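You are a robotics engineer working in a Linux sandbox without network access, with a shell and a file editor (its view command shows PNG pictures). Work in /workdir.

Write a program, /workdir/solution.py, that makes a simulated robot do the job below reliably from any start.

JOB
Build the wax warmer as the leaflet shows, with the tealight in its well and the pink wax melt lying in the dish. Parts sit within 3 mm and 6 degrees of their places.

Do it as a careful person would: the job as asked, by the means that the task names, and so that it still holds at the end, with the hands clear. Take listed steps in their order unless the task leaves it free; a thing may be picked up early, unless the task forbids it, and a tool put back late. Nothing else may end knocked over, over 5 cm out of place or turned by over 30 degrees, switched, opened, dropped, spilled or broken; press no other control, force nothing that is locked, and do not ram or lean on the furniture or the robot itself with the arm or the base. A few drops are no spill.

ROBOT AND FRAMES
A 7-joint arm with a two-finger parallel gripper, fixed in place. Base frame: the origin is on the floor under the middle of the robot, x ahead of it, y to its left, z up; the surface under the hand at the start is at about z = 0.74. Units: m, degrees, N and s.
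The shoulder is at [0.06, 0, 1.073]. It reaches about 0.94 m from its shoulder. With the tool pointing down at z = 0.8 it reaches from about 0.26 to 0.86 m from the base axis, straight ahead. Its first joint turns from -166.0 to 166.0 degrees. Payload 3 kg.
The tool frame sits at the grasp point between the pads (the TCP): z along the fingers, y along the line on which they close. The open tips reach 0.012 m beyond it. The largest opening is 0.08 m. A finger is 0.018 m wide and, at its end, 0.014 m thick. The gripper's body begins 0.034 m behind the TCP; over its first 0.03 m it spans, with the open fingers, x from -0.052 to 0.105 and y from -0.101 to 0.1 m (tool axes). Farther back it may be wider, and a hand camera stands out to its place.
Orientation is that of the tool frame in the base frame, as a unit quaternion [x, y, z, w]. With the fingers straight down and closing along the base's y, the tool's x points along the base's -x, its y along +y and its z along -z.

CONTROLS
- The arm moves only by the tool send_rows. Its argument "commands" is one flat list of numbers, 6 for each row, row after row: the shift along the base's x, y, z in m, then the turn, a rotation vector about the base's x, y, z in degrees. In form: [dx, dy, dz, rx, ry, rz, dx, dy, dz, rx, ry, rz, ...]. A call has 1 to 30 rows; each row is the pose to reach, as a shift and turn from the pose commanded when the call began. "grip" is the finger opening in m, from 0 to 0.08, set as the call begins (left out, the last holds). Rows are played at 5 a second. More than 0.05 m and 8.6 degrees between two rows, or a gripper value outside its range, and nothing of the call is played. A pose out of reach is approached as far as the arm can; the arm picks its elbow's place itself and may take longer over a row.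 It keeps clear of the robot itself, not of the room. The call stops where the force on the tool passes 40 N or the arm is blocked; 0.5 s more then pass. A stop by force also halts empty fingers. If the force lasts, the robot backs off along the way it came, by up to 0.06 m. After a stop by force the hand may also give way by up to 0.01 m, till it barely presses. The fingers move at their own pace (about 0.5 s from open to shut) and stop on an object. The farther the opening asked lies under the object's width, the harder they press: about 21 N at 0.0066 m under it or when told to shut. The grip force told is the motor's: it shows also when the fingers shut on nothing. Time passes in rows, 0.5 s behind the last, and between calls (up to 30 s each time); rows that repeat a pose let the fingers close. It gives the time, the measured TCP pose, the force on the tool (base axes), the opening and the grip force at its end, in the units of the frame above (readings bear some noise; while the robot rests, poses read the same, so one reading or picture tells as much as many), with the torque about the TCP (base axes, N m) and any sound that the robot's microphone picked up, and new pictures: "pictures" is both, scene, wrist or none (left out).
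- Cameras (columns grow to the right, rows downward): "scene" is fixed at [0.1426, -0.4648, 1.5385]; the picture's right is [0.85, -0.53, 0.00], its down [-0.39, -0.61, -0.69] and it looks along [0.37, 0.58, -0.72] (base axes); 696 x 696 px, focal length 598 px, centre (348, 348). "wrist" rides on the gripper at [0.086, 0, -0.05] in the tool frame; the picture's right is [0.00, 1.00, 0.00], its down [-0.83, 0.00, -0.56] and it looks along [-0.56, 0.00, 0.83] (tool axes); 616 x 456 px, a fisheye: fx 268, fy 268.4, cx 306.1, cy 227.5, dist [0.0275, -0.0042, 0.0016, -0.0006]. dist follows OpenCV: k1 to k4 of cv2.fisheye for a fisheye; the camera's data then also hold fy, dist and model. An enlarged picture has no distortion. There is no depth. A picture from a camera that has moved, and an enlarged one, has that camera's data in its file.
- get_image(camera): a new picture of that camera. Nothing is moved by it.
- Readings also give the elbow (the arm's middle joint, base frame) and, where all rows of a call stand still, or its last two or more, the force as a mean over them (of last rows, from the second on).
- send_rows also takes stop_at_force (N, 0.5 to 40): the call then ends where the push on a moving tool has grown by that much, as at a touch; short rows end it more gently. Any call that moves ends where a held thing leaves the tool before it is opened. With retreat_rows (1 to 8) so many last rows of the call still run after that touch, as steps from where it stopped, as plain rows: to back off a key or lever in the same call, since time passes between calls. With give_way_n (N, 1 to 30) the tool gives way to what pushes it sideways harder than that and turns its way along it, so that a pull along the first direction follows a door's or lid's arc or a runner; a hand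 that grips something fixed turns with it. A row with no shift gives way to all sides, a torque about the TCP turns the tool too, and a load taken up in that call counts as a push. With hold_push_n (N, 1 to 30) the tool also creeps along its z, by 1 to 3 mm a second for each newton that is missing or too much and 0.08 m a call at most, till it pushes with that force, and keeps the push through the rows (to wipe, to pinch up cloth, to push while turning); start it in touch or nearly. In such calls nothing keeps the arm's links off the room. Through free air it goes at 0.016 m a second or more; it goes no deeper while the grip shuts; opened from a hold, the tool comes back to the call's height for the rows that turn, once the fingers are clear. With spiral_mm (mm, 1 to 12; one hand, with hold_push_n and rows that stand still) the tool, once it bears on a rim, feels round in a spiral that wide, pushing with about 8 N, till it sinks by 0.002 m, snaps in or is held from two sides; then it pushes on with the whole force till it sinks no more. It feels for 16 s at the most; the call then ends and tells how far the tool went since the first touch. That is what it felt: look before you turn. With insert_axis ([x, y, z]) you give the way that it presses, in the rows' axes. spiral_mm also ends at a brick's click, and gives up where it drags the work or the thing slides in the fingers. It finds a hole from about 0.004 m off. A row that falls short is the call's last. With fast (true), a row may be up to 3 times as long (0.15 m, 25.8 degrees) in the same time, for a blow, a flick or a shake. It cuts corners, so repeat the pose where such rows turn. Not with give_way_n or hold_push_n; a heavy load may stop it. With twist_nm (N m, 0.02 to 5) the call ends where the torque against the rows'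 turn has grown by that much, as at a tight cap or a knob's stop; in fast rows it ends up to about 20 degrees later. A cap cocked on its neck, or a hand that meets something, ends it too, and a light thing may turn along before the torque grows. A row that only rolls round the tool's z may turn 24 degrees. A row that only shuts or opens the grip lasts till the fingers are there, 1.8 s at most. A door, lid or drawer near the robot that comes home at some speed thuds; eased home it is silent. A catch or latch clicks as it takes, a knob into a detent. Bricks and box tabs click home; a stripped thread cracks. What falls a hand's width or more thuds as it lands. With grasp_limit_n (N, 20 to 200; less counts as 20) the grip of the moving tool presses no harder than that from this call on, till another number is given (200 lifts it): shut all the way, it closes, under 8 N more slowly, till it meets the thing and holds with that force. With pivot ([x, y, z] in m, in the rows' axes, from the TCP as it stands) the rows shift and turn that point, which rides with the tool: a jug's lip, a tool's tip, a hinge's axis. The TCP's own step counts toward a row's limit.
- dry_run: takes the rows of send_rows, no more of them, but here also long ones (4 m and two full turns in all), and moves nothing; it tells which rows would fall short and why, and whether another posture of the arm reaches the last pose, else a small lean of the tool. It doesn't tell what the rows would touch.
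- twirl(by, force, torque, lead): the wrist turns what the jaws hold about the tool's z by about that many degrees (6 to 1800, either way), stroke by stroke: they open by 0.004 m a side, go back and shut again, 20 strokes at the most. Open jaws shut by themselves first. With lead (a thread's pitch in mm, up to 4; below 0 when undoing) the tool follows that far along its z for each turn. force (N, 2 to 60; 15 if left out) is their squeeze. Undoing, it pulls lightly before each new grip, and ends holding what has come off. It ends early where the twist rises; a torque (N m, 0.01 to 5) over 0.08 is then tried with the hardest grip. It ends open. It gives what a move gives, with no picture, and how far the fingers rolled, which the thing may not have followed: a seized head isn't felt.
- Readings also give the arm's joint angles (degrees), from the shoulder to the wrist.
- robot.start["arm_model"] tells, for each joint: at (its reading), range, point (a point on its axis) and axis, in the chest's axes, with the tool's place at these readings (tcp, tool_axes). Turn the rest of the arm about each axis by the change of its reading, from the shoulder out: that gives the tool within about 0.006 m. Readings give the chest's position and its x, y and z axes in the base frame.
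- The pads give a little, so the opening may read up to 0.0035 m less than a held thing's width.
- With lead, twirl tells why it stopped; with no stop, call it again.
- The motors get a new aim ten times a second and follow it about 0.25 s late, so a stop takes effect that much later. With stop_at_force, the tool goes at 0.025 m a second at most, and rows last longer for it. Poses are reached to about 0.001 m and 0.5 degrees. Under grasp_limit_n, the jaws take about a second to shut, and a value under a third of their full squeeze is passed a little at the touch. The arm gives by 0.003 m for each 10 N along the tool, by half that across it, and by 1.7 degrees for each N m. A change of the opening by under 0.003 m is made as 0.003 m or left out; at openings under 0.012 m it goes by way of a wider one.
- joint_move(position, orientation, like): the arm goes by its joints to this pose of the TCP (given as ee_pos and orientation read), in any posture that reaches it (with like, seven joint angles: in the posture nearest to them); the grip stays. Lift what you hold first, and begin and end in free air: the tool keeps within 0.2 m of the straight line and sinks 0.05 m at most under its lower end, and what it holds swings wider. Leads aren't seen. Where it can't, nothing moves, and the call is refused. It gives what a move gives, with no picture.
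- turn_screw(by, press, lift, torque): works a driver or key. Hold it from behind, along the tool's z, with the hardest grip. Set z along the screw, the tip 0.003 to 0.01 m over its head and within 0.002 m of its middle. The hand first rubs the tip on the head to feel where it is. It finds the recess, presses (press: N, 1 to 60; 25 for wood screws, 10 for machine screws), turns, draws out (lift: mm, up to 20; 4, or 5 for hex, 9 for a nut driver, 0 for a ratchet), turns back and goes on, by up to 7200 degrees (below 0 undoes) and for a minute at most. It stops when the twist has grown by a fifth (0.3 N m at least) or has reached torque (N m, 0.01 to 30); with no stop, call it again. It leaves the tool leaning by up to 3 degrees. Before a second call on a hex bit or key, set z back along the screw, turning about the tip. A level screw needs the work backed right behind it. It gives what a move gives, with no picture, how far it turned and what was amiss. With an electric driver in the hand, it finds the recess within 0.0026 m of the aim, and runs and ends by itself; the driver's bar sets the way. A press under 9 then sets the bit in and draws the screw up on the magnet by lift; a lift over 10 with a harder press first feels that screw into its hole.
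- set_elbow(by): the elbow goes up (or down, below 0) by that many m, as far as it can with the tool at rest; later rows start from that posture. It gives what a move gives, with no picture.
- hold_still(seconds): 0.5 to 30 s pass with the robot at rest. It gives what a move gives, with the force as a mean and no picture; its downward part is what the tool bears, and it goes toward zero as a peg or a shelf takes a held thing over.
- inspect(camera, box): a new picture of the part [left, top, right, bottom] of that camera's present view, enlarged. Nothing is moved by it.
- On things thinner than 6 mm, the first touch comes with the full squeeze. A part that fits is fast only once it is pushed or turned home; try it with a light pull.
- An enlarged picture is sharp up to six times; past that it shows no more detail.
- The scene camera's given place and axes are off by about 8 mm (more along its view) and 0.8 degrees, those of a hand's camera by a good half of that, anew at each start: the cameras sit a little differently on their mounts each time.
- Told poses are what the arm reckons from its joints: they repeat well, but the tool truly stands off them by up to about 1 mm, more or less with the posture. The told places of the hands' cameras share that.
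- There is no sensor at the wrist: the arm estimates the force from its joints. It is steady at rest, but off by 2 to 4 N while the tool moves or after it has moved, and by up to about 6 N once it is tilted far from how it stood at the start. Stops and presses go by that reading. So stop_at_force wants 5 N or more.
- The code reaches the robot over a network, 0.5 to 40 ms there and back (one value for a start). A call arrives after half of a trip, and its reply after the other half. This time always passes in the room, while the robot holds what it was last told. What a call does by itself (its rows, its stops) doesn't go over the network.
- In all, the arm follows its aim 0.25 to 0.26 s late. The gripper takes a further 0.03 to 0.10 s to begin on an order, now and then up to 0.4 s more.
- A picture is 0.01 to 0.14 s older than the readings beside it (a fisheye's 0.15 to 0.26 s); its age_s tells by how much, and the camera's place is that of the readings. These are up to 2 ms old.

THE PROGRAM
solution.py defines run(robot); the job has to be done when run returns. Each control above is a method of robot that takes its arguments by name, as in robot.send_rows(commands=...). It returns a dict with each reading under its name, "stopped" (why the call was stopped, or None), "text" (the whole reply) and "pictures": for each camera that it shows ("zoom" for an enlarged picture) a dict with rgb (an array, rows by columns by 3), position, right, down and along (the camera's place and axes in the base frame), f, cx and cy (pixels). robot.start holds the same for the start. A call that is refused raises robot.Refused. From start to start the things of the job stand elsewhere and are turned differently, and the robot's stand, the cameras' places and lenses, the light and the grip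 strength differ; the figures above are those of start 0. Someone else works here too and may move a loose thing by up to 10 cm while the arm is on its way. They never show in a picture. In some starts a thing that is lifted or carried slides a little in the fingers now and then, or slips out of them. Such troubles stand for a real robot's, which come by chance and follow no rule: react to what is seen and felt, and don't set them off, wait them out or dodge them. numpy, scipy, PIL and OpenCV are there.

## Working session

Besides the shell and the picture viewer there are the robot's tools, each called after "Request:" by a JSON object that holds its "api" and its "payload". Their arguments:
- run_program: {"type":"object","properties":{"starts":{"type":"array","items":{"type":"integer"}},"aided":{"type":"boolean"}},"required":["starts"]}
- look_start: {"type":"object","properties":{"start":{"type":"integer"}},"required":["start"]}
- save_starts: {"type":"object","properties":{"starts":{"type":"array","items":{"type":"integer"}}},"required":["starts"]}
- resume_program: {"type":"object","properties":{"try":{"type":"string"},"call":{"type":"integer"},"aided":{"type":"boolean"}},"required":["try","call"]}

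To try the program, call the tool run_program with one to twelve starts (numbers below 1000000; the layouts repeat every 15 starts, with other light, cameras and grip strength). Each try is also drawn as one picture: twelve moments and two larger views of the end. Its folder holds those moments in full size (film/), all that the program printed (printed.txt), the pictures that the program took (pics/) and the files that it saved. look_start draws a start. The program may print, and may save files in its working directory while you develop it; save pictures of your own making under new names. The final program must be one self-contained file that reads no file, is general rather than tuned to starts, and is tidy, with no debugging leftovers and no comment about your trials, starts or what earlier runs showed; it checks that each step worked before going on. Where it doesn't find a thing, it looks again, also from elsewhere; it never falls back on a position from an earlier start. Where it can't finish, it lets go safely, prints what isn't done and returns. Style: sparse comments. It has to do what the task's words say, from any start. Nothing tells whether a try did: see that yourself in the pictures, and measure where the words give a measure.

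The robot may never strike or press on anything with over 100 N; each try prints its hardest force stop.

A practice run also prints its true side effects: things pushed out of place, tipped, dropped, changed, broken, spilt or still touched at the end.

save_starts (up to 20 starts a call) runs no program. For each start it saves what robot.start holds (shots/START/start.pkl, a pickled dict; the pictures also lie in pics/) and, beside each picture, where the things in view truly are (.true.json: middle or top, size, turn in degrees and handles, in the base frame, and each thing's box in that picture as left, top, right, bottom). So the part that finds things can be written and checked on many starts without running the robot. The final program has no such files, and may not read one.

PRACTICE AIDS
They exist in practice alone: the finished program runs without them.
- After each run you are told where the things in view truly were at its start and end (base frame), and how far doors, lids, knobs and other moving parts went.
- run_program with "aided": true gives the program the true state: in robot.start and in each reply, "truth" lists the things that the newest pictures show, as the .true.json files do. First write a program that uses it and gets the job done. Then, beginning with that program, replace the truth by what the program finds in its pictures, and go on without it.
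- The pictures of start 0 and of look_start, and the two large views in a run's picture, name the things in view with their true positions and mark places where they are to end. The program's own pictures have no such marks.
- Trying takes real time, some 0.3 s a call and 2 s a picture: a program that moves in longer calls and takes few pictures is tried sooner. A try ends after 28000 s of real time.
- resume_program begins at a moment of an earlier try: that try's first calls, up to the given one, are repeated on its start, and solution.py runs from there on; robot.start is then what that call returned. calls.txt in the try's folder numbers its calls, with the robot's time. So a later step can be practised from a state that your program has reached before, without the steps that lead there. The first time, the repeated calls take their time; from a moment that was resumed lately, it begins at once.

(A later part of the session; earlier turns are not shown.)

```bash
cd /workdir && cat src/d_arm.py
```

```text
class Trouble(Exception):
    """A step did not work; it may be tried again."""


class Dropped(Trouble):
    """The load left the fingers."""


class Blocked(Trouble):
    """The arm was stopped on its way."""


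class Hemmed(Trouble):
    """There is no room to take a part where it lies."""


class Missed(Trouble):
    """Taking or setting down did not work in this pose of the tool."""

    def __init__(self, message, tool):
        super().__init__(message)
        self.tool = tool


DOWN = pose(R=np.diag([-1.0, 1.0, -1.0]))


def tilted(tilt):
    """The tool pointing down; a positive tilt lowers the camera's side."""
    return turn('y', -tilt) @ DOWN


def tip_depth(tilt):
    return FINGER_TIP * np.cos(np.radians(tilt)) + 0.009 * abs(np.sin(np.radians(tilt)))


def pad_frame(tool):
    """The middle of the pads, turned about their closing line so that z points down."""
    return tool @ shift(z=0.004) @ turn('y', np.degrees(np.arctan2(-tool[2, 0], -tool[2, 2])))


def spun(angles):
    return np.array([turn('z', a) for a in angles])


def turn_size(A, B):
    return np.degrees(np.arccos(np.clip((np.sum(A[..., :3, :3] * B[..., :3, :3], (-2, -1)) - 1) / 2, -1, 1)))


class Arm:
    def __init__(self, robot):
        self.robot = robot
        self.note(robot.start)
        self.aim = self.tool
        self.least_width = None
        model = robot.start['arm_model']
        points, axes = np.array(model['point']), np.array(model['axis'])
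        self.shoulder = np.array(robot.start['chest position']) + points[0]
        self.upper, self.fore = norm(points[3] - points[0]), norm(points[4] - points[3])
        self.crook = np.arccos(unit(points[4] - points[3]) @ unit(axes[4]))
        to_tool = np.array(model['tcp']) - points[4]
        self.drop = to_tool @ model['tool_axes'][2]
        self.offset = np.sqrt(to_tool @ to_tool - self.drop ** 2)
        self.roll_range = model['range'][6]

    def note(self, reading):
        self.reading = reading
        self.tool = pose(reading['ee_pos'], Rotation.from_quat(reading['orientation']).as_matrix())
        self.opening = reading['grip_width']

    @property
    def roll(self):
        return float(self.posture(self.aim)[3])

    def posture(self, tools):
        """With the elbow up: how stretched the arm is, and about the angles of its last three joints."""
        z = tools[..., :3, 2]
        knuckle = place_of(tools) - z * self.drop
        outward = unit((knuckle - self.shoulder) * [1, 1, 0])
        forearm = outward
        for _ in range(5):
            back = -unit(forearm - z * np.sum(forearm * z, -1, keepdims=True))
            span = knuckle + back * self.offset - self.shoulder
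            length = norm(span, axis=-1, keepdims=True)
            along = span / length
            below = unit(along * along[..., 2:] - UP)
            cosine = (length ** 2 + self.fore ** 2 - self.upper ** 2) / (2 * length * self.fore)
            angle = np.arccos(np.clip(cosine, -1, 1)) + self.crook
            forearm = along * np.cos(angle) + below * np.sin(angle)
        bend = unit(z - forearm * np.sum(forearm * z, -1, keepdims=True))
        swivel = angle_between(bend, below * np.cos(angle) - along * np.sin(angle))
        flex = angle_between(forearm, z)
        x = tools[..., :3, 0]
        roll = np.degrees(np.arctan2(np.sum(np.cross(back, x) * z, -1), np.sum(back * x, -1)))
        middle = np.mean(self.roll_range)
        return length[..., 0] / (self.upper + self.fore), swivel, flex, middle + wrap(roll - middle)

    def strain(self, tools):
        """How awkward these poses are for the arm; infinite where it cannot take them."""
        stretch, swivel, flex, roll = self.posture(tools)
        spare = np.minimum(roll - self.roll_range[0], self.roll_range[1] - roll)
        cost = (6 * ramp(stretch, 0.955, 0.993) ** 2 + 3 * (1 - ramp(spare, 8, 35)) + abs(roll) / 200
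                + 3 * (1 - ramp(flex, 5, 18)) + 3 * ramp(swivel, 50, 130))
        return np.where((stretch < 0.993) & (stretch > 0.4) & (spare > 8) & (swivel < 130), cost, np.inf)

    def line(self, start, goal):
        """Closely spaced poses to the goal, turning the way that the last joint allows."""
        swings = [rotation_between(-UP, T[:3, 2]) for T in (start, goal)]
        yaws = [azimuth(-s.inv().apply(T[:3, 0])) for s, T in zip(swings, (start, goal))]
        rolls = self.posture(np.array([start, goal]))[3]
        swept = wrap(azimuth(place_of(goal) - self.shoulder) - azimuth(place_of(start) - self.shoulder))
        expected = swept - (rolls[1] - rolls[0])
        spin = wrap(yaws[1] - yaws[0])
        if abs(spin) > 25:
            spin = expected + wrap(spin - expected)
        a, b = (s.as_rotvec() for s in swings)
        n = int(np.ceil(max(gap(start, goal) / 0.01, (abs(spin) + np.degrees(norm(b - a))) / 4, 1)))
        t = np.arange(1, n + 1)[:, None] / n
        poses = np.tile(np.eye(4), (n, 1, 1))
        poses[:, :3, 3] = place_of(start) + t * (place_of(goal) - place_of(start))
        poses[:, :3, :3] = (Rotation.from_rotvec(a + t * (b - a))
                            * Rotation.from_euler('z', yaws[0] + t * spin, degrees=True)).as_matrix() @ DOWN[:3, :3]
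        return poses

    def send(self, poses, **options):
        """Plays these poses as rows; tells whether the call ran to its end."""
        start, poses = self.aim, np.asarray(poses)
        turns = Rotation.from_matrix(poses[:, :3, :3] @ start[:3, :3].T).as_rotvec(degrees=True)
        rows = np.c_[place_of(poses) - place_of(start), turns]
        self.note(self.robot.send_rows(commands=[round(float(v), 6) for v in rows.ravel()], **options))
        stopped = self.reading['stopped']
        self.aim = poses[-1]
        way = place_of(self.aim) - place_of(start)
        if stopped and "row's line" in stopped and turn_size(start, self.aim) < 1:
            along = unit(way) * ((place_of(self.tool) - place_of(start)) @ unit(way))
            self.aim = pose(place_of(start) + along, start[:3, :3])
        elif stopped or 'hold_push_n' in options or gap(self.tool, self.aim) > 0.004:
            self.aim = self.tool
        elif not options:
            # Takes up, bit by bit, a lasting offset between the pose asked and the pose reached.
            self.aim = pose((place_of(self.tool) - place_of(self.aim)) * [0.25, 0.25, 0]) @ self.aim
        if self.least_width and (self.opening < self.least_width or stopped and 'left the tool' in stopped):
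            self.least_width = None
            raise Dropped('it slipped out of the fingers')
        return not stopped

    def follow(self, path, speed=0.2, **options):
        """Goes along closely spaced poses, starting and ending gently."""
        path = np.concatenate([self.aim[None], path])
        moves = norm(np.diff(place_of(path), axis=0), axis=1) / (speed / 5)
        turns = turn_size(path[1:], path[:-1]) / min(8.0, 50 * speed)
        done = np.r_[0, np.cumsum(np.maximum(np.maximum(moves, turns), 1e-6))]
        n = int(np.ceil(done[-1])) + (2 if done[-1] > 1.5 else 0)
        pace = np.minimum(1, np.minimum(np.arange(1, n + 1), np.arange(n, 0, -1)) / 2.0)
        rows = []
        for mark in np.cumsum(pace) / pace.sum() * done[-1]:
            i = min(np.searchsorted(done, mark), len(done) - 1)
            part = (mark - done[i - 1]) / (done[i] - done[i - 1])
            step = inv(path[i - 1]) @ path[i]
            turned = Rotation.from_matrix(step[:3, :3]).as_rotvec(degrees=True)
            rows.append(path[i - 1] @ nudge(np.r_[place_of(step), turned] * part))
        if 'stop_at_force' not in options:
            rows += rows[-1:] * 2
        while rows:
            swept = np.cumsum(turn_size(np.array(rows), np.array([self.aim] + rows[:-1])))
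            count = min(30, max(1, int(np.searchsorted(swept, 120))))
            if not self.send(rows[:count], **options):
                return False
            rows = rows[count:]
        return True

    def move(self, goal, speed=0.1, **options):
        if not self.follow(self.line(self.aim, goal), speed, **options):
            raise Blocked(self.reading['stopped'])

    def feel(self, goal, force=7.0, speed=0.05):
        """Goes slowly towards the goal, up to a touch; tells how far short it ended."""
        self.follow(self.line(self.aim, goal), speed, stop_at_force=force)
        return gap(goal, self.aim)

    def rise(self, height, speed=0.1):
        self.move(shift(z=height) @ self.aim, speed)

    def rest(self, rows=2, **options):
        self.send([self.aim] * rows, **options)

    def open(self, opening):
        self.least_width = None
        self.rest(2, grip=float(np.clip(opening, 0, 0.08)))

    def shut(self, squeeze=30):
        self.rest(5, grip=0.0, grasp_limit_n=squeeze)


HAND = np.vstack([
    box((-0.03, 0.03), (-0.101, 0.101), (-0.05, -0.036), 0.01),
    box((-0.032, 0.032), (-0.104, 0.104), (-0.125, -0.06), 0.03),
    box((-0.052, -0.035), (-0.03, 0.03), (-0.1, -0.045), 0.015),
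    apply(shift(0.0935, 0, -0.0605) @ turn('y', -34), box((-0.016, 0.016), (-0.016, 0.016), (-0.014, 0.014), 0.011)),
    np.linspace([0.08, 0, -0.075], [0.045, 0, -0.11], 4),
    solid([(0.05, -0.13), (0.06, -0.17), (0.09, -0.2), (0.09, -0.27)], 12),
])


class Column(namedtuple('Column', 'name middle yaw half radius top')):
    """Stands on a rectangle of these half sides, widened all round by the radius."""

    def distance(self, points):
        x, y = points[..., 0] - float(self.middle[0]), points[..., 1] - float(self.middle[1])
        if any(self.half):
            c, s, _ = heading(self.yaw)
            x, y = np.maximum(abs(x * c + y * s) - self.half[0], 0), np.maximum(abs(y * c - x * s) - self.half[1], 0)
        return np.hypot(x, y) - self.radius


class World:
    """Where things stand, and how much room they leave the hand."""

    def __init__(self):
        self.poses, self.parents = {}, {}
        self.leaflet = None
        self.held = None

    def put(self, name, T):
        if name in self.poses:
            change = T @ inv(self.poses[name])
            for child in [c for c, parent in self.parents.items() if parent == name]:
                self.poses[child] = change @ self.poses[child]
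        self.poses[name] = T

    def attach(self, name, T, parent):
        self.poses[name], self.parents[name] = T, parent

    def forget(self, name):
        self.poses.pop(name, None)
        self.parents.pop(name, None)

    def columns(self):
        """The upright columns that enclose the things."""
        for name, T in self.poses.items():
            body = body_of(name, T)
            if name in ('holder', 'rest'):
                half = apply(inv(T), body).max(0)[:2]
                yield Column(name, place_of(T), yaw_of(T), half, 0.001, body[:, 2].max())
            elif kind(name) == 'post' and lean_of(T) > 8:
                for p in apply(T, np.linspace(0.005, POST_H - 0.005, 8)[:, None] * UP):
                    yield Column(name, p, 0.0, (0, 0), POST_R + 0.001, p[2] + POST_R)
            else:
                middle = body.mean(0)
                yield Column(name, middle, 0.0, (0, 0), norm((body - middle)[:, :2], axis=1).max(), body[:, 2].max())

    def clearance(self, points, ignoring=None):
        """How far these places are from the nearest thing, seen from above."""
        apart = np.min([column.distance(points) for column in self.columns() if column.name != ignoring], 0)
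        if self.leaflet is not None:
            p = apply(inv(self.leaflet), points)
            apart = np.minimum(apart, np.maximum(-p[..., 1], abs(p[..., 0]) - LEAFLET_W / 2))
        return apart

    def tallest(self, start, goal):
        """The highest top near the way between two poses."""
        way = np.linspace(place_of(start), place_of(goal), 20)
        tops = [column.top for column in self.columns() if column.distance(way).min() < 0.15]
        return max(tops, default=TABLE + FOOT_H)

    def fallen(self, name, place):
        """The highest that a part could come to rest if it fell here."""
        reach = PROFILES[kind(name)][-1][0]
        tops = [column.top for column in self.columns()
                if kind(name) != 'post' and column.name != name and column.distance(place) < reach]
        return upright([place[0], place[1], max(tops, default=TABLE)])

    def hang(self, tool, opening):
        """How far the hand and its load reach below the grasp point."""
        load = [body_of(*self.held)] if self.held else []
        return -float((np.vstack([HAND] + finger_blocks(opening) + load) @ tool[2, :3]).min())

    def room(self, tools, opening, touching=(), load=True):
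        """Least distance from the hand to anything; fingers and load may meet the things named in touching."""
        near = finger_blocks(opening, 0.009)
        if self.held and load:
            near.append(body_of(*self.held))
        local = np.vstack([HAND] + near).astype(np.float32)
        tools = np.asarray(tools, np.float32)
        points = local @ tools[:, :3, :3].swapaxes(1, 2) + tools[:, None, :3, 3]

        def checked(name):
            return points[:, :len(HAND)] if name in touching else points
        room = checked('table')[..., 2].min(1) - TABLE
        low, high = points.min((0, 1)), points.max((0, 1))
        for column in self.columns():
            away = np.maximum(low - column.middle, column.middle - high)[:2].max() - column.radius - norm(column.half)
            if away < 0.05 and low[2] - column.top < 0.05:
                p = checked(column.name)
                room = np.minimum(room, np.maximum(column.distance(p), p[..., 2] - column.top).min(1))
        if self.leaflet is not None:
            p = apply(inv(self.leaflet).astype(np.float32), points)
            c, s, _ = heading(LEAFLET_LEAN)
            outside = np.max([p[..., 2] * c - p[..., 1] * s, abs(p[..., 0]) - LEAFLET_W / 2,
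                              p[..., 1] - LEAFLET_DEPTH, p[..., 2] - LEAFLET_L * s], 0)
            room = np.minimum(room, outside.min(1) - 0.004)
        return np.minimum(room, 0.05)
```

```bash
cd /workdir && cat src/f_job.py
```

```text
ORDER = ['tealight', 'post1', 'post2', 'post3', 'ring', 'dish', 'melt']

# Its edges and their tolerance, the openings to take it and to let it go, the grip force, its widths when held,
# what carries it, and how deep it goes in.
Part = namedtuple('Part', 'edges tolerance opening release squeeze widths support depth')
PARTS = {
    'tealight': Part(tealight_edges, 0.0005, 0.06, 0.048, 20, (0.032, 0.041), 'foot', WELL_DEPTH),
    'post': Part(post_edges, 0.0007, 0.027, 0.027, 40, (0.008, 0.015), 'foot', HOLE_DEPTH),
    'ring': Part(ring_edges, 0.0005, 0.044, 0.038, 40, (0.02, 0.031), 'foot', POST_H - POST_SHOULDER),
    'dish': Part(dish_edges, 0.0005, 0.024, 0.016, 30, (0.002, 0.012), 'ring', DISH_SEAT),
    'melt': Part(melt_edges, 0.0015, 0.056, 0.037, 20, (0.027, 0.037), 'dish', DISH_H - DISH_FLOOR),
}
TIPPED = {
    'tealight': PARTS['tealight']._replace(edges=tipped_edges('tealight', 'shade')),
    'post': PARTS['post']._replace(opening=0.02),
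    'dish': PARTS['dish']._replace(edges=tipped_edges('dish', 'teal edge'), opening=0.08, widths=(0.058, 0.078)),
    'melt': PARTS['melt']._replace(edges=tipped_edges('melt', 'pink edge')),
}

# For a held part: the edges that show, how far a fit may stray, how well it has to match, and the slides, rolls and
# swings that are tried if it does not.
Hold = namedtuple('Hold', 'edges spread needed moves')
SLIDES, ROLLS, SWINGS = np.arange(-0.004, 0.0241, 0.001), np.arange(-24, 25, 4), np.arange(-40, 41, 2)
HOLDS = {
    'tealight': Hold(wax_edges, [0.0005, 0.0003, 0.003, 1, 1, 1], 0.8, [(SLIDES, 0, 0)]),
    'post': Hold(shaft_edges, [0.0005, 0.0003, 0.0001, 1, 2, 1], 0.8,
                 [(SLIDES, 0, 0), (0, 0, SWINGS), (SLIDES, 0, SWINGS)]),
    'ring': Hold(ring_edges, [0.002, 0.001, 0.003, 3, 5, 2], 0.7, [(SLIDES[::2], ROLLS, SWINGS[::2])]),
    'dish': Hold(dish_edges, [0.002, 0.001, 0.003, 3, 5, 2], 0.7, [(SLIDES[::2], ROLLS, SWINGS[::2])]),
    'melt': Hold(melt_edges, [0.0005, 0.0003, 0.003, 1, 1, 1], 0.8, [(SLIDES, 0, 0)]),
}
LEVEL = np.array([0.01, 0.01, 0.0002, 0.1, 0.1, 6.0])
HOVER = 0.08


def tipped(name, T):
    return name in ('tealight', 'dish', 'melt') and lean_of(T) > 55


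def toppled(name, T):
    return kind(name) == 'post' and lean_of(T) > 30


def part_of(name, T):
    return TIPPED[kind(name)] if tipped(name, T) or toppled(name, T) else PARTS[kind(name)]


def settled(name, T):
    """A measured pose, made exact where the part is plainly lying flat."""
    lean = 90 * round(lean_of(T) / 90)
    if abs(lean_of(T) - lean) > (15 if name == 'melt' else 8 if tipped(name, T) else 4):
        return T
    yaw = azimuth(T[:3, 2]) if lean else yaw_of(T)
    T = upright(middle_of(name, T), yaw) @ turn('y', lean) @ shift(z=-half_height(name))
    lowest = bottom_of(name, T)
    for level, within in ((TABLE, 0.004), (TABLE + REST_H, 0.004 * (name == 'ring')), (TABLE + FOOT_H, 0.002)):
        if abs(lowest - level) < within:
            return shift(z=level - lowest) @ T
    return T


class Mover:
    """Takes the hand about among the things."""

    def __init__(self, robot):
        self.arm = Arm(robot)
        self.world = World()

    def cost(self, tools, opening, touching=(), rise=0.0):
        cost = self.arm.strain(tools) + self.arm.strain(shift(z=rise) @ tools) / 2
        usable = np.isfinite(cost)
        if usable.any():
            room = self.world.room(tools[usable], opening, touching, load=False)
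            cost[usable] += np.where(room > 0.001, 5 * (1 - ramp(room, 0.002, 0.03)) ** 2, np.inf)
        return cost

    def travel(self, goal):
        """Goes up, over and down, drawing back towards the robot where the way is tight."""
        arm, start = self.arm, self.arm.aim
        hang = max(self.world.hang(T, arm.opening) for T in (start, goal))
        floor = max(self.world.tallest(start, goal) + 0.02 + hang, min(start[2, 3], goal[2, 3]))
        ends = self.world.room(np.array([at_height(T, max(floor, T[2, 3])) for T in (start, goal)]), arm.opening)
        wanted = min(0.018, ends.min() - 0.002)

        def drawn_back(T, by):
            out = (place_of(T) - arm.shoulder) * [1, 1, 0]
            return pose(-unit(out) * np.clip(norm(out) - 0.34, 0, by)) @ T
        best = -np.inf, None
        for up, first, last in sorted(itertools.product((0, 0.05, 0.12), (0, 0.06, 0.15), (0, 0.06, 0.15)), key=sum):
            a, b = (at_height(T, max(floor + up, T[2, 3])) for T in (start, goal))
            stops = [start, a, drawn_back(a, first), drawn_back(b, last), b, goal]
            legs = [arm.line(*pair) for pair in zip(stops, stops[1:])]
            path = np.concatenate(legs)
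            room = self.world.room(np.concatenate(legs[1:4]), arm.opening).min()
            room -= 0.002 * np.sum(np.isinf(arm.strain(path)))
            best = max(best, (room, path), key=lambda option: option[0])
            if room >= wanted:
                break
        if best[0] < min(wanted, 0.0):
            raise Trouble('there is no clear way')
        if not arm.follow(best[1], 0.15 if self.world.held else 0.22):
            raise Blocked(arm.reading['stopped'])

    def look_at(self, point, distance=0.11, roll=None):
        """Holds the hand over a point, with its last joint near the given angle or near where it is."""
        arm = self.arm
        tilts = np.repeat([0, -12, 12, -25, 25], 24)
        tools = np.concatenate([pose(point) @ spun(np.arange(0, 360, 15)) @ tilted(t) @ shift(z=-distance)
                                for t in tilts[::24]])
        rolls = arm.posture(tools)[3]
        cost = self.cost(tools, arm.opening) + abs(tilts) / 20
        cost += abs(rolls - arm.roll) / 90 if roll is None else abs(rolls - roll) / 10
        if np.isinf(cost.min()):
            raise Trouble('there is no place to look from')
        self.travel(tools[cost.argmin()])


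class Finder(Mover):
    """Keeps track of where the things are."""

    def __init__(self, robot):
        super().__init__(robot)
        self.eyes = Eyes(robot, self.arm)
        self.done = []
        self.holes = {}
        self.grip, self.unsure = None, False
        scene = View(robot.start['pictures']['scene'])
        self.middle = scene.eye + scene.T[:3, 2] * (TABLE - scene.eye[2]) / scene.T[2, 2]

    def survey(self, radius=0.45):
        """Views of the table from three places and from the fixed camera."""
        world, arm = self.world, self.arm
        scene = self.eyes.scene()
        if world.leaflet is None:
            score, leaflet = find_leaflet(scene)
            world.leaflet = leaflet if score > 0.5 else None
        angles = azimuth(self.middle) + np.array([-28, 0, 28])
        views = []
        for angle in angles if azimuth(place_of(arm.aim)) < angles[1] else angles[::-1]:
            self.travel(upright(heading(angle) * radius + UP * 1.03, angle) @ DOWN)
            views.append(self.eyes.wide())
        self.eyes.table_colour = views[1].table_colour
        return views + [scene]

    def without_lookalikes(self, view, name):
        world = self.world
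        bodies = [] if world.leaflet is None else leaflet_face(world.leaflet)
        if kind(name) == 'post':
            bodies += [body_of(n, T) for n, T in world.poses.items() if kind(n) == 'post' and n != name]
        if name == 'lump':
            bodies += [body_of(n, T) for n, T in world.poses.items() if n != 'tealight']
        if world.held:
            bodies.append(body_of(world.held[0], self.arm.tool @ world.held[1]))
        return view.without(bodies, 0.003 + 0.008 * view.pixel_size(self.middle) / 0.002)

    def sightings(self, views, name):
        """Places where the views show a thing, those that most of them agree on first."""
        z = TABLE + (REST_H if name == 'ring' else 0)
        found = [(score, T, view) for view in views
                 for score, T in search(self.without_lookalikes(view, name), name, self.middle, 0.62, z)
                 if 0.25 < norm(T[:2, 3]) < 1.0]
        places = []
        while found:
            votes = [sum(s for s, other, _ in found if gap(T, other) < 0.04) for _, T, _ in found]
            agreed = [f for f, vote in zip(found, votes) if vote > max(votes) - 1e-6]
            places.append(min(agreed, key=lambda f: norm(place_of(f[1]) - f[2].eye))[1])
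            found = [f for f in found if gap(f[1], places[-1]) > 0.04]
        return places

    def take_stock(self, views, names):
        score, leaflet = max(map(find_leaflet, views[:-1]), key=lambda s: s[0])
        if score > 0.6:
            self.world.leaflet = leaflet
        for name in names:
            for T in self.sightings(views, name)[:1]:
                self.note(name, T)

    def note(self, name, T):
        """Takes down a thing's pose, keeping count of which hole or slot is which."""
        world = self.world
        period = {'holder': 180, 'foot': 120, 'ring': 120}.get(name)
        if period and name in world.poses:
            T = T @ turn('z', period * round(wrap(yaw_of(world.poses[name]) - yaw_of(T)) / period))
        new = name not in world.poses
        if name in self.done and gap(T, world.poses[name]) > 0.005:
            world.put('foot', pose((place_of(T) - place_of(world.poses[name])) * [1, 1, 0]) @ world.poses['foot'])
        world.put(name, T)
        if name == 'holder' and new:
            for i, slot in enumerate(slot_places()):
                world.attach(f'post{i + 1}', T @ pose(slot), 'holder')

    def note_rest(self, view):
        poses = self.world.poses
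        rest = find_rest(view, poses['ring'])
        if rest is not None and ('rest' not in poses or gap(rest, poses['rest']) > 0.008
                                 or abs(wrap(yaw_of(rest) - yaw_of(poses['rest']), 180)) > 8):
            poses['rest'] = rest

    def unblocked(self, view, name):
        """The view without the load and the taller things, which may hide part of this one."""
        world = self.world
        T = world.poses[name]
        hidden = [body_of(n, P) for n, P in world.poses.items()
                  if n != name and top_of(n, P) > middle_of(name, T)[2] + 0.004
                  and not (name == 'foot' and n in self.holes) and not (name == 'melt' and n == 'dish')
                  and not (name == 'tealight' and n == 'foot')]
        if world.held:
            hidden.append(body_of(world.held[0], self.arm.tool @ world.held[1]))
        return view.without(hidden, 0.002)

    def fit(self, name, view, guess, reach=0.005):
        if name == 'foot':
            return Fit(view, lambda eye: foot_edges(eye, not self.done, self.holes.values()), guess, LEVEL, reach)
        if name == 'holder':
            return Fit(view, holder_edges, guess, LEVEL, reach, tolerance=0.001)
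        part, frame = PARTS[kind(name)], pose(middle_of(name, guess))
        if name == 'ring':
            spread = LEVEL + ([0, 0, 0.001, 0, 0, -5.99] if name in self.done else [0, 0, 0.003, 1, 1, -5.99])
            rough = Fit(view, plain_ring_edges, guess, spread, reach, frame)
            if name in self.done:
                return rough
            turned = find_ring_holes(view, rough.T, np.arange(-60, 60, 1.0))
            return Fit(view, ring_edges, turned, spread + [0, 0, 0, 0, 0, 6], 0.002)
        spread = LEVEL + [0, 0, 0.001 * (name == 'dish'), 0, 0, 0]
        return Fit(view, part_of(name, guess).edges, guess, spread, reach, frame, part.tolerance)

    def measure(self, name):
        """Measures a thing from where the hand is, also if it has been moved; tells whether it was found."""
        last = self.world.poses[name]
        needed = {'holder': 0.82, 'tealight': 0.66, 'melt': 0.7}.get(name, 0.6)

        def close_look(guess):
            view = self.unblocked(self.eyes.close_up(body_of(name, guess), 0.011), name)
            fit = best_fit(lambda T: self.fit(name, view, T), guess)
            if fit.good(needed):
                self.note(name, fit.T)
                if name == 'ring' and abs(fit.T[2, 3] - TABLE - REST_H) < 0.004:
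                    self.note_rest(view)
            return fit.good(needed)
        if close_look(last):
            return True
        if lean_of(last) > 5 or kind(name) == 'post':
            return False
        wide = self.unblocked(self.eyes.wide(), name)
        for _, guess in search(wide, name, place_of(last), 0.14, last[2, 3]):
            if name == 'foot':
                guess = find_foot_holes(wide, guess, bool(self.holes))[1]
            if close_look(self.fit(name, wide, guess, 0.008).T):
                return True
        return False

    def examine(self, name, guess):
        """Looks for a part near the guess, however it lies, then measures it closely; tells whether it was found."""
        views = self.two_views(name, guess, self.eyes.wide)
        if kind(name) == 'post' and self.find_in_socket(name, views):
            return True
        middles = self.meeting_points(views, name, middle_of(name, guess), bottom_of(name, guess))
        share, T = max([self.best_pose(name, views, [guess])] + [self.best_pose(name, views, [], p) for p in middles],
                       key=lambda found: found[0])
        if share < 0.45:
            return False
        views = self.two_views(name, T, lambda: self.eyes.close_up(body_of(name, T), 0.015))
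        share, T = self.best_pose(name, views, [T], middle_of(name, T))
        other = end_for_end(name, T)
        if name == 'tealight' and wick_shows(views, other) > wick_shows(views, T):
            share, T = self.best_pose(name, views, [other])
        elif name == 'melt' and lean_of(T) > 91:
            T = other
        if share < 0.58:
            return False
        self.world.forget(name)
        self.note(name, T)
        return True

    def two_views(self, name, T, look):
        arm, views, roll = self.arm, [], None
        for _ in range(2):
            self.look_at(middle_of(name, T), 0.14, roll)
            views.append(self.without_lookalikes(look(), name))
            roll = arm.roll - 110 * np.sign(arm.roll - np.mean(arm.roll_range))
        return views

    def best_pose(self, name, views, guesses, middle=None):
        """The pose that suits the views best, from these guesses and from all ways to lie about a middle."""
        def fit(T, reach):
            part = part_of(name, T)
            model = plain_ring_edges if name == 'ring' else part.edges
            return joint_fit(views, model, T, half_height(name), part.tolerance, reach)
        fits = [fit(T, reach) for T in guesses for reach in (0.002, 0.008)]
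        if middle is not None:
            rough = post_directions(views, middle) if kind(name) == 'post' else ways_to_lie(name, middle)
            fits += [fit(T, 0.008) for T in rough]
        share, T = max(fits, key=lambda found: found[0])
        T = settled(name, T)
        x, y, z = apply(inv(self.world.poses['foot']), middle_of(name, T))
        sunk = bottom_of(name, T) < TABLE - 0.004 or np.hypot(x, y) < FOOT_R - 0.005 and z < FOOT_H - 0.003
        return 0.0 if sunk else share, T

    def meeting_points(self, views, name, centre, height):
        """Where both views show something that may be the part, on the table or up to this height."""
        names = [name] + ['lump'] * (name == 'tealight')
        levels = np.arange(max(height, TABLE), TABLE - 0.02, -0.03)
        seen = [[middle_of(name, T) for z, sought in itertools.product(levels, names)
                 for _, T in search(view, sought, centre, 0.12, z, 0.35 if name == 'ring' else 0.8)] for view in views]
        points = []
        for p, miss in sorted((crossing(views, pair) for pair in itertools.product(*seen)), key=lambda c: c[1]):
            if miss < 0.012 and -0.015 < p[2] - TABLE < 0.15 and all(norm(p - other) > 0.006 for other in points):
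                points.append(p)
        return points[:5]

    def find_in_socket(self, name, views):
        """Whether the views show a post in a slot of the holder or a hole of the foot that was empty."""
        world = self.world
        taken = [place_of(T) for n, T in world.poses.items() if kind(n) == 'post' and n != name]
        sockets = [('foot', p, HOLE_DEPTH) for p in hole_places(FOOT_H - HOLE_DEPTH)]
        sockets += [('holder', p, HOLDER_DEPTH) for p in slot_places() if 'holder' in world.poses]
        for parent, place, depth in sockets:
            T = world.poses[parent] @ pose(place)
            mouth = apply(T, [UP * depth])
            if all(norm(p - place_of(T)) > 0.01 for p in taken) and min(standing_posts(v, mouth) for v in views) > 0.5:
                world.attach(name, T, parent)
                return True
        return False

    def find(self, name):
        """Goes and measures a thing, looking again from elsewhere if need be."""
        world = self.world
        places = [world.poses[name]] if name in world.poses else []
        for radius in (0.58, 0.4, 0.5, None):
            for T in places:
                if name in ('foot', 'holder') or name in self.done:
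                    before = world.poses.get(name, T)
                    self.note(name, at_height(T, before[2, 3]))
                    self.look_at(np.r_[T[:2, 3], top_of(name, before)], 0.13)
                    if self.measure(name):
                        return
                    self.note(name, before)
                elif self.examine(name, T):
                    return
            if radius:
                views = self.survey(radius)
                places = self.sightings(views, name)[:3]
                if name == 'tealight':
                    places += self.sightings(views, 'lump')[:2]
                if kind(name) in PARTS and name not in self.done:
                    places.append(world.fallen(name, place_of(world.poses['foot'])))
        raise Trouble(f'the {kind(name)} was not found')

    def calibrate(self):
        """Measures the foot from all sides, which shows how the hand camera really sits."""
        spread = [0.01, 0.01, 0.005, 0.5, 0.5, 6]
        for radius in (0.45, 0.53, 0.38):
            views, fits = self.survey(radius), []
            self.take_stock(views, ['foot', 'holder'])
            if 'foot' not in self.world.poses:
                continue
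            for roll in (70, -10, -90, -170):
                self.look_at(place_of(self.world.poses['foot']) + UP * FOOT_H, 0.11, roll)
                wide = self.unblocked(self.eyes.wide(), 'foot')
                last = fits[-1].T if fits else self.world.poses['foot']
                places = [last] + [T for _, T in search(wide, 'foot', place_of(last), 0.14, last[2, 3])]
                fit = max((Fit(wide, foot_edges, find_foot_holes(wide, T)[1], spread, 0.006) for T in places),
                          key=lambda f: f.count)
                view = self.unblocked(self.eyes.close_up(body_of('foot', fit.T)), 'foot')
                fit = Fit(view, foot_edges, fit.T, spread)
                if fit.good(0.6, 60):
                    fits = [f for f in fits if gap(f.T, fit.T) < 0.02] + [fit]
                    self.note('foot', upright(np.r_[fit.T[:2, 3], TABLE], yaw_of(fit.T)))
            if len(fits) >= 3:
                far = [Fit(view, foot_edges, fits[-1].T, spread, 0.008) for view in views[:-1]]
                foot, slack = self.eyes.calibrate([f for f in far if f.good(0.6, 60)] + fits)
                self.note('foot', foot)
                if slack < 0.002:
                    for view in views[:-1]:
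                        self.eyes.correct(view)
                    return views
        raise Trouble('the foot could not be measured')

    def measure_load(self):
        """Measures how the load lies in the fingers; it may have slid down or swung about the pads."""
        name, view, tool = self.world.held[0], self.eyes.wide(), self.arm.tool
        hold, frame, known = HOLDS[kind(name)], pad_frame(tool), tool @ self.grip

        def fit(T):
            return Fit(view, hold.edges, T, hold.spread, 0.003, frame, PARTS[kind(name)].tolerance)
        best = fit(known)
        for move in hold.moves if best.evenness < hold.needed else []:
            other = max(map(fit, scan(view, hold.edges, known, frame, move)), key=lambda f: f.evenness)
            if other.evenness > best.evenness + 0.1 and other.good(0.6):
                best = other
        if not best.good(0.5):
            return False
        if gap(best.T, known) > 0.0025 or turn_size(best.T, known) > 4:
            self.grip, self.unsure = inv(tool) @ best.T, kind(name) == 'post'
        self.world.held = name, inv(tool) @ best.T if name in ('ring', 'dish') else self.grip
        return True

    def note_touch(self, height):
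        """Corrects the held post's pose: its end touches at this height, on the line along which it was seen."""
        name, grip = self.world.held
        tool, eye = self.arm.tool, place_of(self.eyes.camera)
        T = tool @ grip
        end = eye + (place_of(T) - eye) * (height - eye[2]) / (T[2, 3] - eye[2])
        pinched = apply(T, UP * apply(inv(T), place_of(pad_frame(tool)))[2])
        self.grip, self.unsure = inv(tool) @ pose(end) @ pointing(unit(pinched - end)), False
        self.world.held = name, self.grip

    def measure_post_end(self, seat):
        """Looks closely at the end of the held post and the hole below it, and corrects both."""
        world, tool = self.world, self.arm.tool
        name, grip = world.held
        T, hole = tool @ grip, seat @ shift(z=HOLE_DEPTH)
        view = self.eyes.close_up(np.vstack([apply(P, circle(POST_R, 0)) for P in (T, hole, T @ shift(z=0.02))]))
        end = Fit(view, shaft_edges, T, [0.0003, 0.0003, 1e-6, 1, 3, 0.01], 0.003, pad_frame(tool), 0.0003)
        mouth = Fit(view.without([body_of(name, end.T)], 0.0005), lambda eye: [rim(HOLE_R, 0, 'dim', 96)], hole,
                    [0.001, 0.001, 1e-6, 0.01, 0.01, 0.01], 0.002, tolerance=0.0003)
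        if end.good(0.8):
            world.held = name, inv(tool) @ end.T
        if mouth.good(0.8, 40):
            world.put('foot', pose(place_of(mouth.T) - place_of(hole)) @ world.poses['foot'])
```

```bash
cd /workdir && sed -n 1,300p src/g_build.py
```

```text
def grip_pose(name, tilt, side=1, deep=True):
    """The tool's pose in the frame of the part that it holds."""
    if name == 'ring':
        return shift(0, side * (RING_R + RING_BORE) / 2, tip_depth(tilt) + (-0.007 if deep else 0.0012)) @ tilted(tilt)
    if name == 'dish':
        return shift(0, side * 0.0393, DISH_H - 0.001) @ turn('x', -side * DISH_FLARE) @ tilted(tilt)
    tips = {'tealight': WELL_DEPTH + 0.002, 'post': 0.05, 'melt': 0.009}[kind(name)]
    return shift(z=tips + tip_depth(tilt)) @ tilted(tilt)


def across_post(T, along=0.06, tilt=20, way=180):
    """The tool's pose for taking a post that lies at T."""
    at = apply(T, UP * along) + UP * (tip_depth(tilt) - POST_R + 0.0017)
    return upright(at, azimuth(T[:3, 2]) + way) @ tilted(tilt)


def askew(grip):
    """Whether a part is held too far across the fingers to be set in."""
    return lean_of(DOWN @ grip) > 43


class Builder(Finder):
    """Takes the parts one by one and sets them in."""

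    def __init__(self, robot):
        super().__init__(robot)
        self.refused = robot.Refused
        self.table_places = np.array([np.r_[self.middle[:2], TABLE]])
        self.failed = []
        self.lost = set()
        self.in_the_way = []

    def seats(self, name):
        """The free places for a part, by the number of their hole; the one to fill first comes first."""
        support = self.world.poses[PARTS[kind(name)].support]
        if kind(name) == 'post':
            places = apply(support, hole_places(FOOT_H - HOLE_DEPTH))
            free = sorted(set(range(3)) - set(self.holes.values()), key=lambda i: -norm(places[i, :2]))
            return {i: upright(places[i]) for i in free}
        height = {'tealight': FOOT_H - WELL_DEPTH, 'ring': FOOT_H - HOLE_DEPTH + POST_SHOULDER,
                  'dish': RING_H - DISH_SEAT, 'melt': DISH_FLOOR}[name]
        middle = place_of(support)
        if name == 'melt':
            middle = middle + np.clip(place_of(self.world.poses['ring']) - middle, -0.0015, 0.0015) * [0.5, 0.5, 0]
        return {None: upright(middle + UP * height, yaw_of(support))}

    def seat(self, name):
        return next(iter(self.seats(name).values()))

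    def spins(self, T, grip):
        """Tool poses that hold a round part at T, the first one facing as the tool now does."""
        now = azimuth(self.arm.aim[:3, 1]) - azimuth((T @ inv(grip))[:3, 1])
        return T @ spun(now + np.arange(0, 360, 10.0)) @ inv(grip)

    def shunned(self, tools):
        """A handicap for poses like those in which something has already gone wrong."""
        return sum(1.5 * ((turn_size(tools, T) < 25) & (norm(place_of(tools) - place_of(T), axis=1) < 0.03))
                   for T in self.failed)

    def release(self, name):
        return 0.08 if self.arm.opening > 0.056 else max(PARTS[kind(name)].release, self.arm.opening + 0.004)

    def free_places(self, name):
        """The roomiest places on the part of the table where things were seen to stand."""
        room = np.minimum(self.world.clearance(self.table_places, name), 0.13)
        room -= 0.1 * abs(norm(self.table_places[:, :2], axis=1) - 0.58)
        return self.table_places[np.argsort(-room)[:6]]

    def standings(self, name, grip):
        """Tool poses that put a part on a free place, as nearly upright as can be, and their costs."""
        holds = self.spins(np.eye(4), grip)[::2]
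        if askew(grip):
            level = min(range(-70, 30), key=lambda t: abs((tilted(t) @ grip)[2, 2]))
            for tilt in (-70, -60, -55, -50, -40, 15, 25) if name in ('tealight', 'dish', 'melt') else [level]:
                T = pose(-middle_of(name, tilted(tilt) @ grip)) @ tilted(tilt)
                holds = np.concatenate([holds, spun(np.arange(0, 360, 30)) @ shift(z=-bottom_of(name, T @ grip)) @ T])
        if name == 'ring':
            holds = np.array([at_height(T, max(T[2, 3], FINGER_TIP + 0.003)) for T in holds])
        places = self.free_places(name)
        tools = np.concatenate([pose(p) @ holds for p in places])
        handicap = np.arange(len(places))[:, None] * 0.1 + [lean_of(T @ grip) / 2 for T in holds]
        cost = self.cost(tools, self.release(name), [name, 'table'], HOVER)
        if kind(name) == 'post' and askew(grip):
            # A post that cannot be stood up yet is laid so that the next grip can do it.
            next_grips = np.array([across_post(T) for T in holds @ grip])
            next_cost = self.cost(np.concatenate([pose(p) @ next_grips for p in places]), 0.02, [name, 'table'], HOVER)
            cost += np.where((tools @ grip)[:, 2, 2] < 0.9, np.minimum(next_cost, 12), 0)
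        return tools, cost + self.shunned(tools) + handicap.ravel()

    def placings(self, name, grip):
        """Tool poses that set a part in, and their costs."""
        if askew(grip):
            return self.standings(name, grip)
        part, seat = PARTS[kind(name)], self.seat(name)
        tools = seat @ spun([0, 120, 240]) @ inv(grip) if name == 'ring' else self.spins(seat, grip)
        touching = ['foot'] if kind(name) in ('tealight', 'post') else self.done
        return tools, self.cost(tools, part.release, touching + [name], part.depth + 0.04) + self.shunned(tools)

    def grips(self, name):
        """Ways to take a part as it lies: a handicap, and tool poses that all hold it alike."""
        T = self.world.poses[name]
        if toppled(name, T):
            alongs, tilts = (0.06, 0.07, 0.05, 0.042, 0.025, 0.008), (20, 10, 0, -25, -38, -45)
            for along, tilt, way in itertools.product(alongs, tilts, (180, 0)):
                yield abs(along - 0.06) * 40 + abs(tilt - 20) / 60, across_post(T, along, tilt, way)[None]
            return
        if tipped(name, T):
            middle = middle_of(name, T)
            yaws = np.arange(0, 360, 10) if lean_of(T) > 165 else [azimuth(T[:3, 2])]
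            heights = [0.013] if name == 'dish' else [0.002, 0.008]
            for tips, tilt, way in itertools.product(heights, (27, 22, 15, 0, -20, -38), (180, 0)):
                above = max(0.002, bottom_of(name, T) + tips + tip_depth(tilt) - middle[2])
                reach = tilted(tilt) @ shift(z=-above / np.cos(np.radians(tilt)))
                yield tips * 500, pose(middle) @ spun(np.add(yaws, way)) @ reach
            return
        sides = (1, -1) if name in ('ring', 'dish') else (1,)
        depths = (True, False) if name == 'ring' else (True,)
        for deep, tilt, side in itertools.product(depths, (0, 10, -10, 19, -20, -30, -38), sides):
            picks = self.spins(T, inv(grip_pose(name, tilt, side, deep)))
            if name == 'ring' and deep:
                picks = picks[~self.over_rails(picks)]
            if len(picks):
                yield abs(tilt) / 12 + 3 * (not deep), picks

    def over_rails(self, tools):
        """Whether fingers that reach below the ring would meet its rest."""
        poses = self.world.poses
        if 'rest' not in poses:
            return np.full(len(tools), abs(poses['ring'][2, 3] - TABLE - REST_H) < 0.004)
        reach = PARTS['ring'].opening / 2 + 0.016
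        fingers = np.vstack([box((-0.011, 0.011), (side * 0.012, side * reach), (0.004, 0.012), 0.004)
                             for side in (-1, 1)])
        tools = inv(poses['rest']) @ tools
        p = fingers @ tools[:, :3, :3].swapaxes(1, 2) + tools[:, None, :3, 3]
        return np.any((abs(p[..., 0]) < REST_L / 2 + 0.003) & (abs(abs(p[..., 1]) - RAIL_OFFSET) < RAIL_W / 2 + 0.003)
                      & (p[..., 2] < REST_H + 0.001), axis=1)

    def plan(self, name):
        """The best pose to take a part in, with a view to setting it in afterwards."""
        arm, T = self.arm, self.world.poses[name]
        part = part_of(name, T)
        touching = [name, 'table', self.world.parents.get(name)] + ['rest'] * (name == 'ring')
        tips = np.vstack(finger_blocks(part.opening))
        best = np.inf, None
        for handicap, picks in self.grips(name):
            if handicap >= best[0]:
                continue
            cost = handicap + self.cost(picks, part.opening, touching, HOVER) + self.shunned(picks)
            cost += np.minimum(turn_size(picks, arm.aim) / 20, 0.4)
            cost[(picks[:, 2, :3] @ tips.T).min(1) + picks[:, 2, 3] < TABLE] = np.inf
            places = None
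            for i in np.argsort(cost):
                if cost[i] >= best[0]:
                    break
                if places is None or name == 'ring':
                    places, costs = self.placings(name, inv(picks[i]) @ T)
                total = cost[i] + np.min(costs + abs(arm.posture(places)[3] - arm.posture(picks[i])[3]) / 150)
                best = min(best, (total, picks[i]), key=lambda option: option[0])
        if best[1] is None:
            raise Hemmed(f'the {kind(name)} cannot be reached')
        return best[1]

    def approach(self, name):
        """Brings the open fingers just over a part, looking on the way whether it is still there."""
        arm, world = self.arm, self.world
        unclear = None
        for _ in range(8):
            thing = world.parents.get(name, name)
            self.travel(shift(z=HOVER) @ self.plan(name))
            if not self.measure(thing) and (unclear is None or gap(unclear, world.poses[name]) > 0.002):
                self.find(thing)
                unclear = world.poses[name]
                continue
            pick, T = self.plan(name), world.poses[name]
            if gap(shift(z=HOVER) @ pick, arm.aim) > 0.02 or turn_size(pick, arm.aim) > 5:
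                continue
            above = top_of(name, T) + 0.008 + world.hang(pick, arm.opening)
            arm.move(at_height(pick, above))
            seen = self.measure(thing)
            if gap(world.poses[name], T) < 0.004 and (seen or unclear is not None and gap(unclear, T) < 0.002):
                pick = pose((middle_of(name, world.poses[name]) - middle_of(name, T)) * [1, 1, 0]) @ pick
                arm.move(at_height(pick, above))
                return pick
            unclear = None if seen else T
        raise Trouble(f'the {kind(name)} would not stay in one place')

    def pick(self, name):
        arm, world = self.arm, self.world
        part = part_of(name, world.poses[name])
        arm.open(part.opening)
        pick = self.approach(name)
        if arm.feel(pick) > 0.002:
            raise Missed(f'the fingers met something on the way to the {kind(name)}', pick)
        arm.shut(part.squeeze)
        if not part.widths[0] < arm.opening < part.widths[1]:
            raise Missed(f'the fingers did not close on the {kind(name)}', pick)
        self.grip, self.unsure = inv(pick) @ world.poses[name], False
        world.held = name, self.grip
        world.forget(name)
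        arm.least_width = part.widths[0] * 0.7
        arm.rise(0.025, 0.04)

    def best_placing(self, name, loyalty):
        tools, cost = self.placings(name, self.world.held[1])
        if np.isinf(cost.min()):
            raise Trouble(f'the place for the {kind(name)} cannot be reached')
        turning = abs(self.arm.posture(tools)[3] - self.arm.roll) / 150
        return tools[np.argmin(cost + turning + np.minimum(turn_size(tools, self.arm.aim) / 20, 1) * loyalty)]

    def line_up(self, name):
        """Brings the load just over its place, measuring both on the way; gives the pose to lower it to."""
        arm, part = self.arm, PARTS[kind(name)]
        high, low = shift(z=part.depth + 0.03), shift(z=part.depth + 0.008)
        goal, trusted = self.best_placing(name, 0), False
        for _ in range(6):
            if askew(self.world.held[1]):
                break
            if self.unsure:
                self.touch_down()
                goal = self.best_placing(name, 0)
            self.travel(high @ goal)
            if not self.measure(part.support) and not trusted:
                self.find(part.support)
                trusted = True
            if not self.measure_load():
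                raise Missed(f'it is not clear how the {kind(name)} lies in the fingers', goal)
            goal = self.best_placing(name, 2)
            if gap(high @ goal, arm.aim) > 0.02 or turn_size(goal, arm.aim) > 8 or self.unsure:
                continue
            arm.move(high @ goal, 0.05)
            if arm.feel(low @ goal) > 0.003:
                continue
            arm.rest()
            self.measure(part.support)
            self.measure_load()
            if kind(name) == 'post':
                self.measure_post_end(self.seat(name))
            goal = self.best_placing(name, 100)
            if gap(low @ goal, arm.aim) < 0.004 and not self.unsure:
                return goal
        raise Missed(f'the {kind(name)} could not be lined up', goal)

    def lower(self, name, goal):
        """Sets the load in. It creeps through the mouth of its place, since at speed the arm strays sideways."""
        arm, part = self.arm, PARTS[kind(name)]

        def short():
            return arm.tool[2, 3] - goal[2, 3]
        arm.move(shift(z=part.depth + 0.004) @ goal, 0.05)
        if part.support == 'foot':
            arm.feel(shift(z=part.depth - 0.005) @ goal, speed=0.003)
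        if short() < part.depth - 0.002 or part.support != 'foot':
            arm.feel(shift(z=0.001 if name == 'melt' else -0.003) @ goal, speed=0.012)
        if short() > min(0.004, part.depth / 2):
            if kind(name) == 'post':
                arm.feel(shift(z=-0.003) @ goal, 12, 0.006)
            elif part.support == 'foot':
                arm.rest(3, hold_push_n=8, spiral_mm=3, insert_axis=[0, 0, -1])
        if short() > min(0.006, part.depth * 0.7):
            self.unsure = kind(name) == 'post' and abs(short() - part.depth) > 0.0015
            raise Missed(f'the {kind(name)} did not go in', goal)
        if name == 'ring' and self.measure_load() and lean_of(arm.tool @ self.world.held[1]) > 3:
            raise Missed('the ring hangs on a pin', goal)

    def let_go(self):
        arm, world = self.arm, self.world
        name, grip = world.held
        T = arm.tool @ grip
        arm.open(self.release(name))
        world.held = None
        world.put(name, T)
        arm.move(at_height(arm.aim, top_of(name, T) + 0.045), 0.08)

    def touch_down(self):
        """Lowers the load onto a free place of the table; the touch also tells a post's slide from a swing."""
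        arm, world = self.arm, self.world
        name = world.held[0]

        def place(near=None):
            tools, cost = self.standings(name, world.held[1])
            if np.isinf(cost.min()):
                raise Trouble(f'there is no place to put the {kind(name)} down')
            if near is not None:
                cost += turn_size(tools, near) / 5 + norm(place_of(tools) - place_of(near), axis=1) * 100
            return tools[cost.argmin()]
        goal = place()
        for _ in range(3):
            self.travel(shift(z=0.04) @ goal)
            standing = kind(name) == 'post' and lean_of(goal @ world.held[1]) < 10
            if standing and self.measure_load():
                goal = place(goal)
                self.travel(shift(z=0.03) @ goal)
            arm.feel(shift(z=0.025 if self.unsure else 0.005) @ goal)
            touched = arm.feel(shift(z=-0.025 if self.unsure else -0.006) @ goal, speed=0.008) > 0.001
            if standing and touched:
                self.note_touch(TABLE)
            if not standing or lean_of(arm.tool @ world.held[1]) < 3.5:
                return
```

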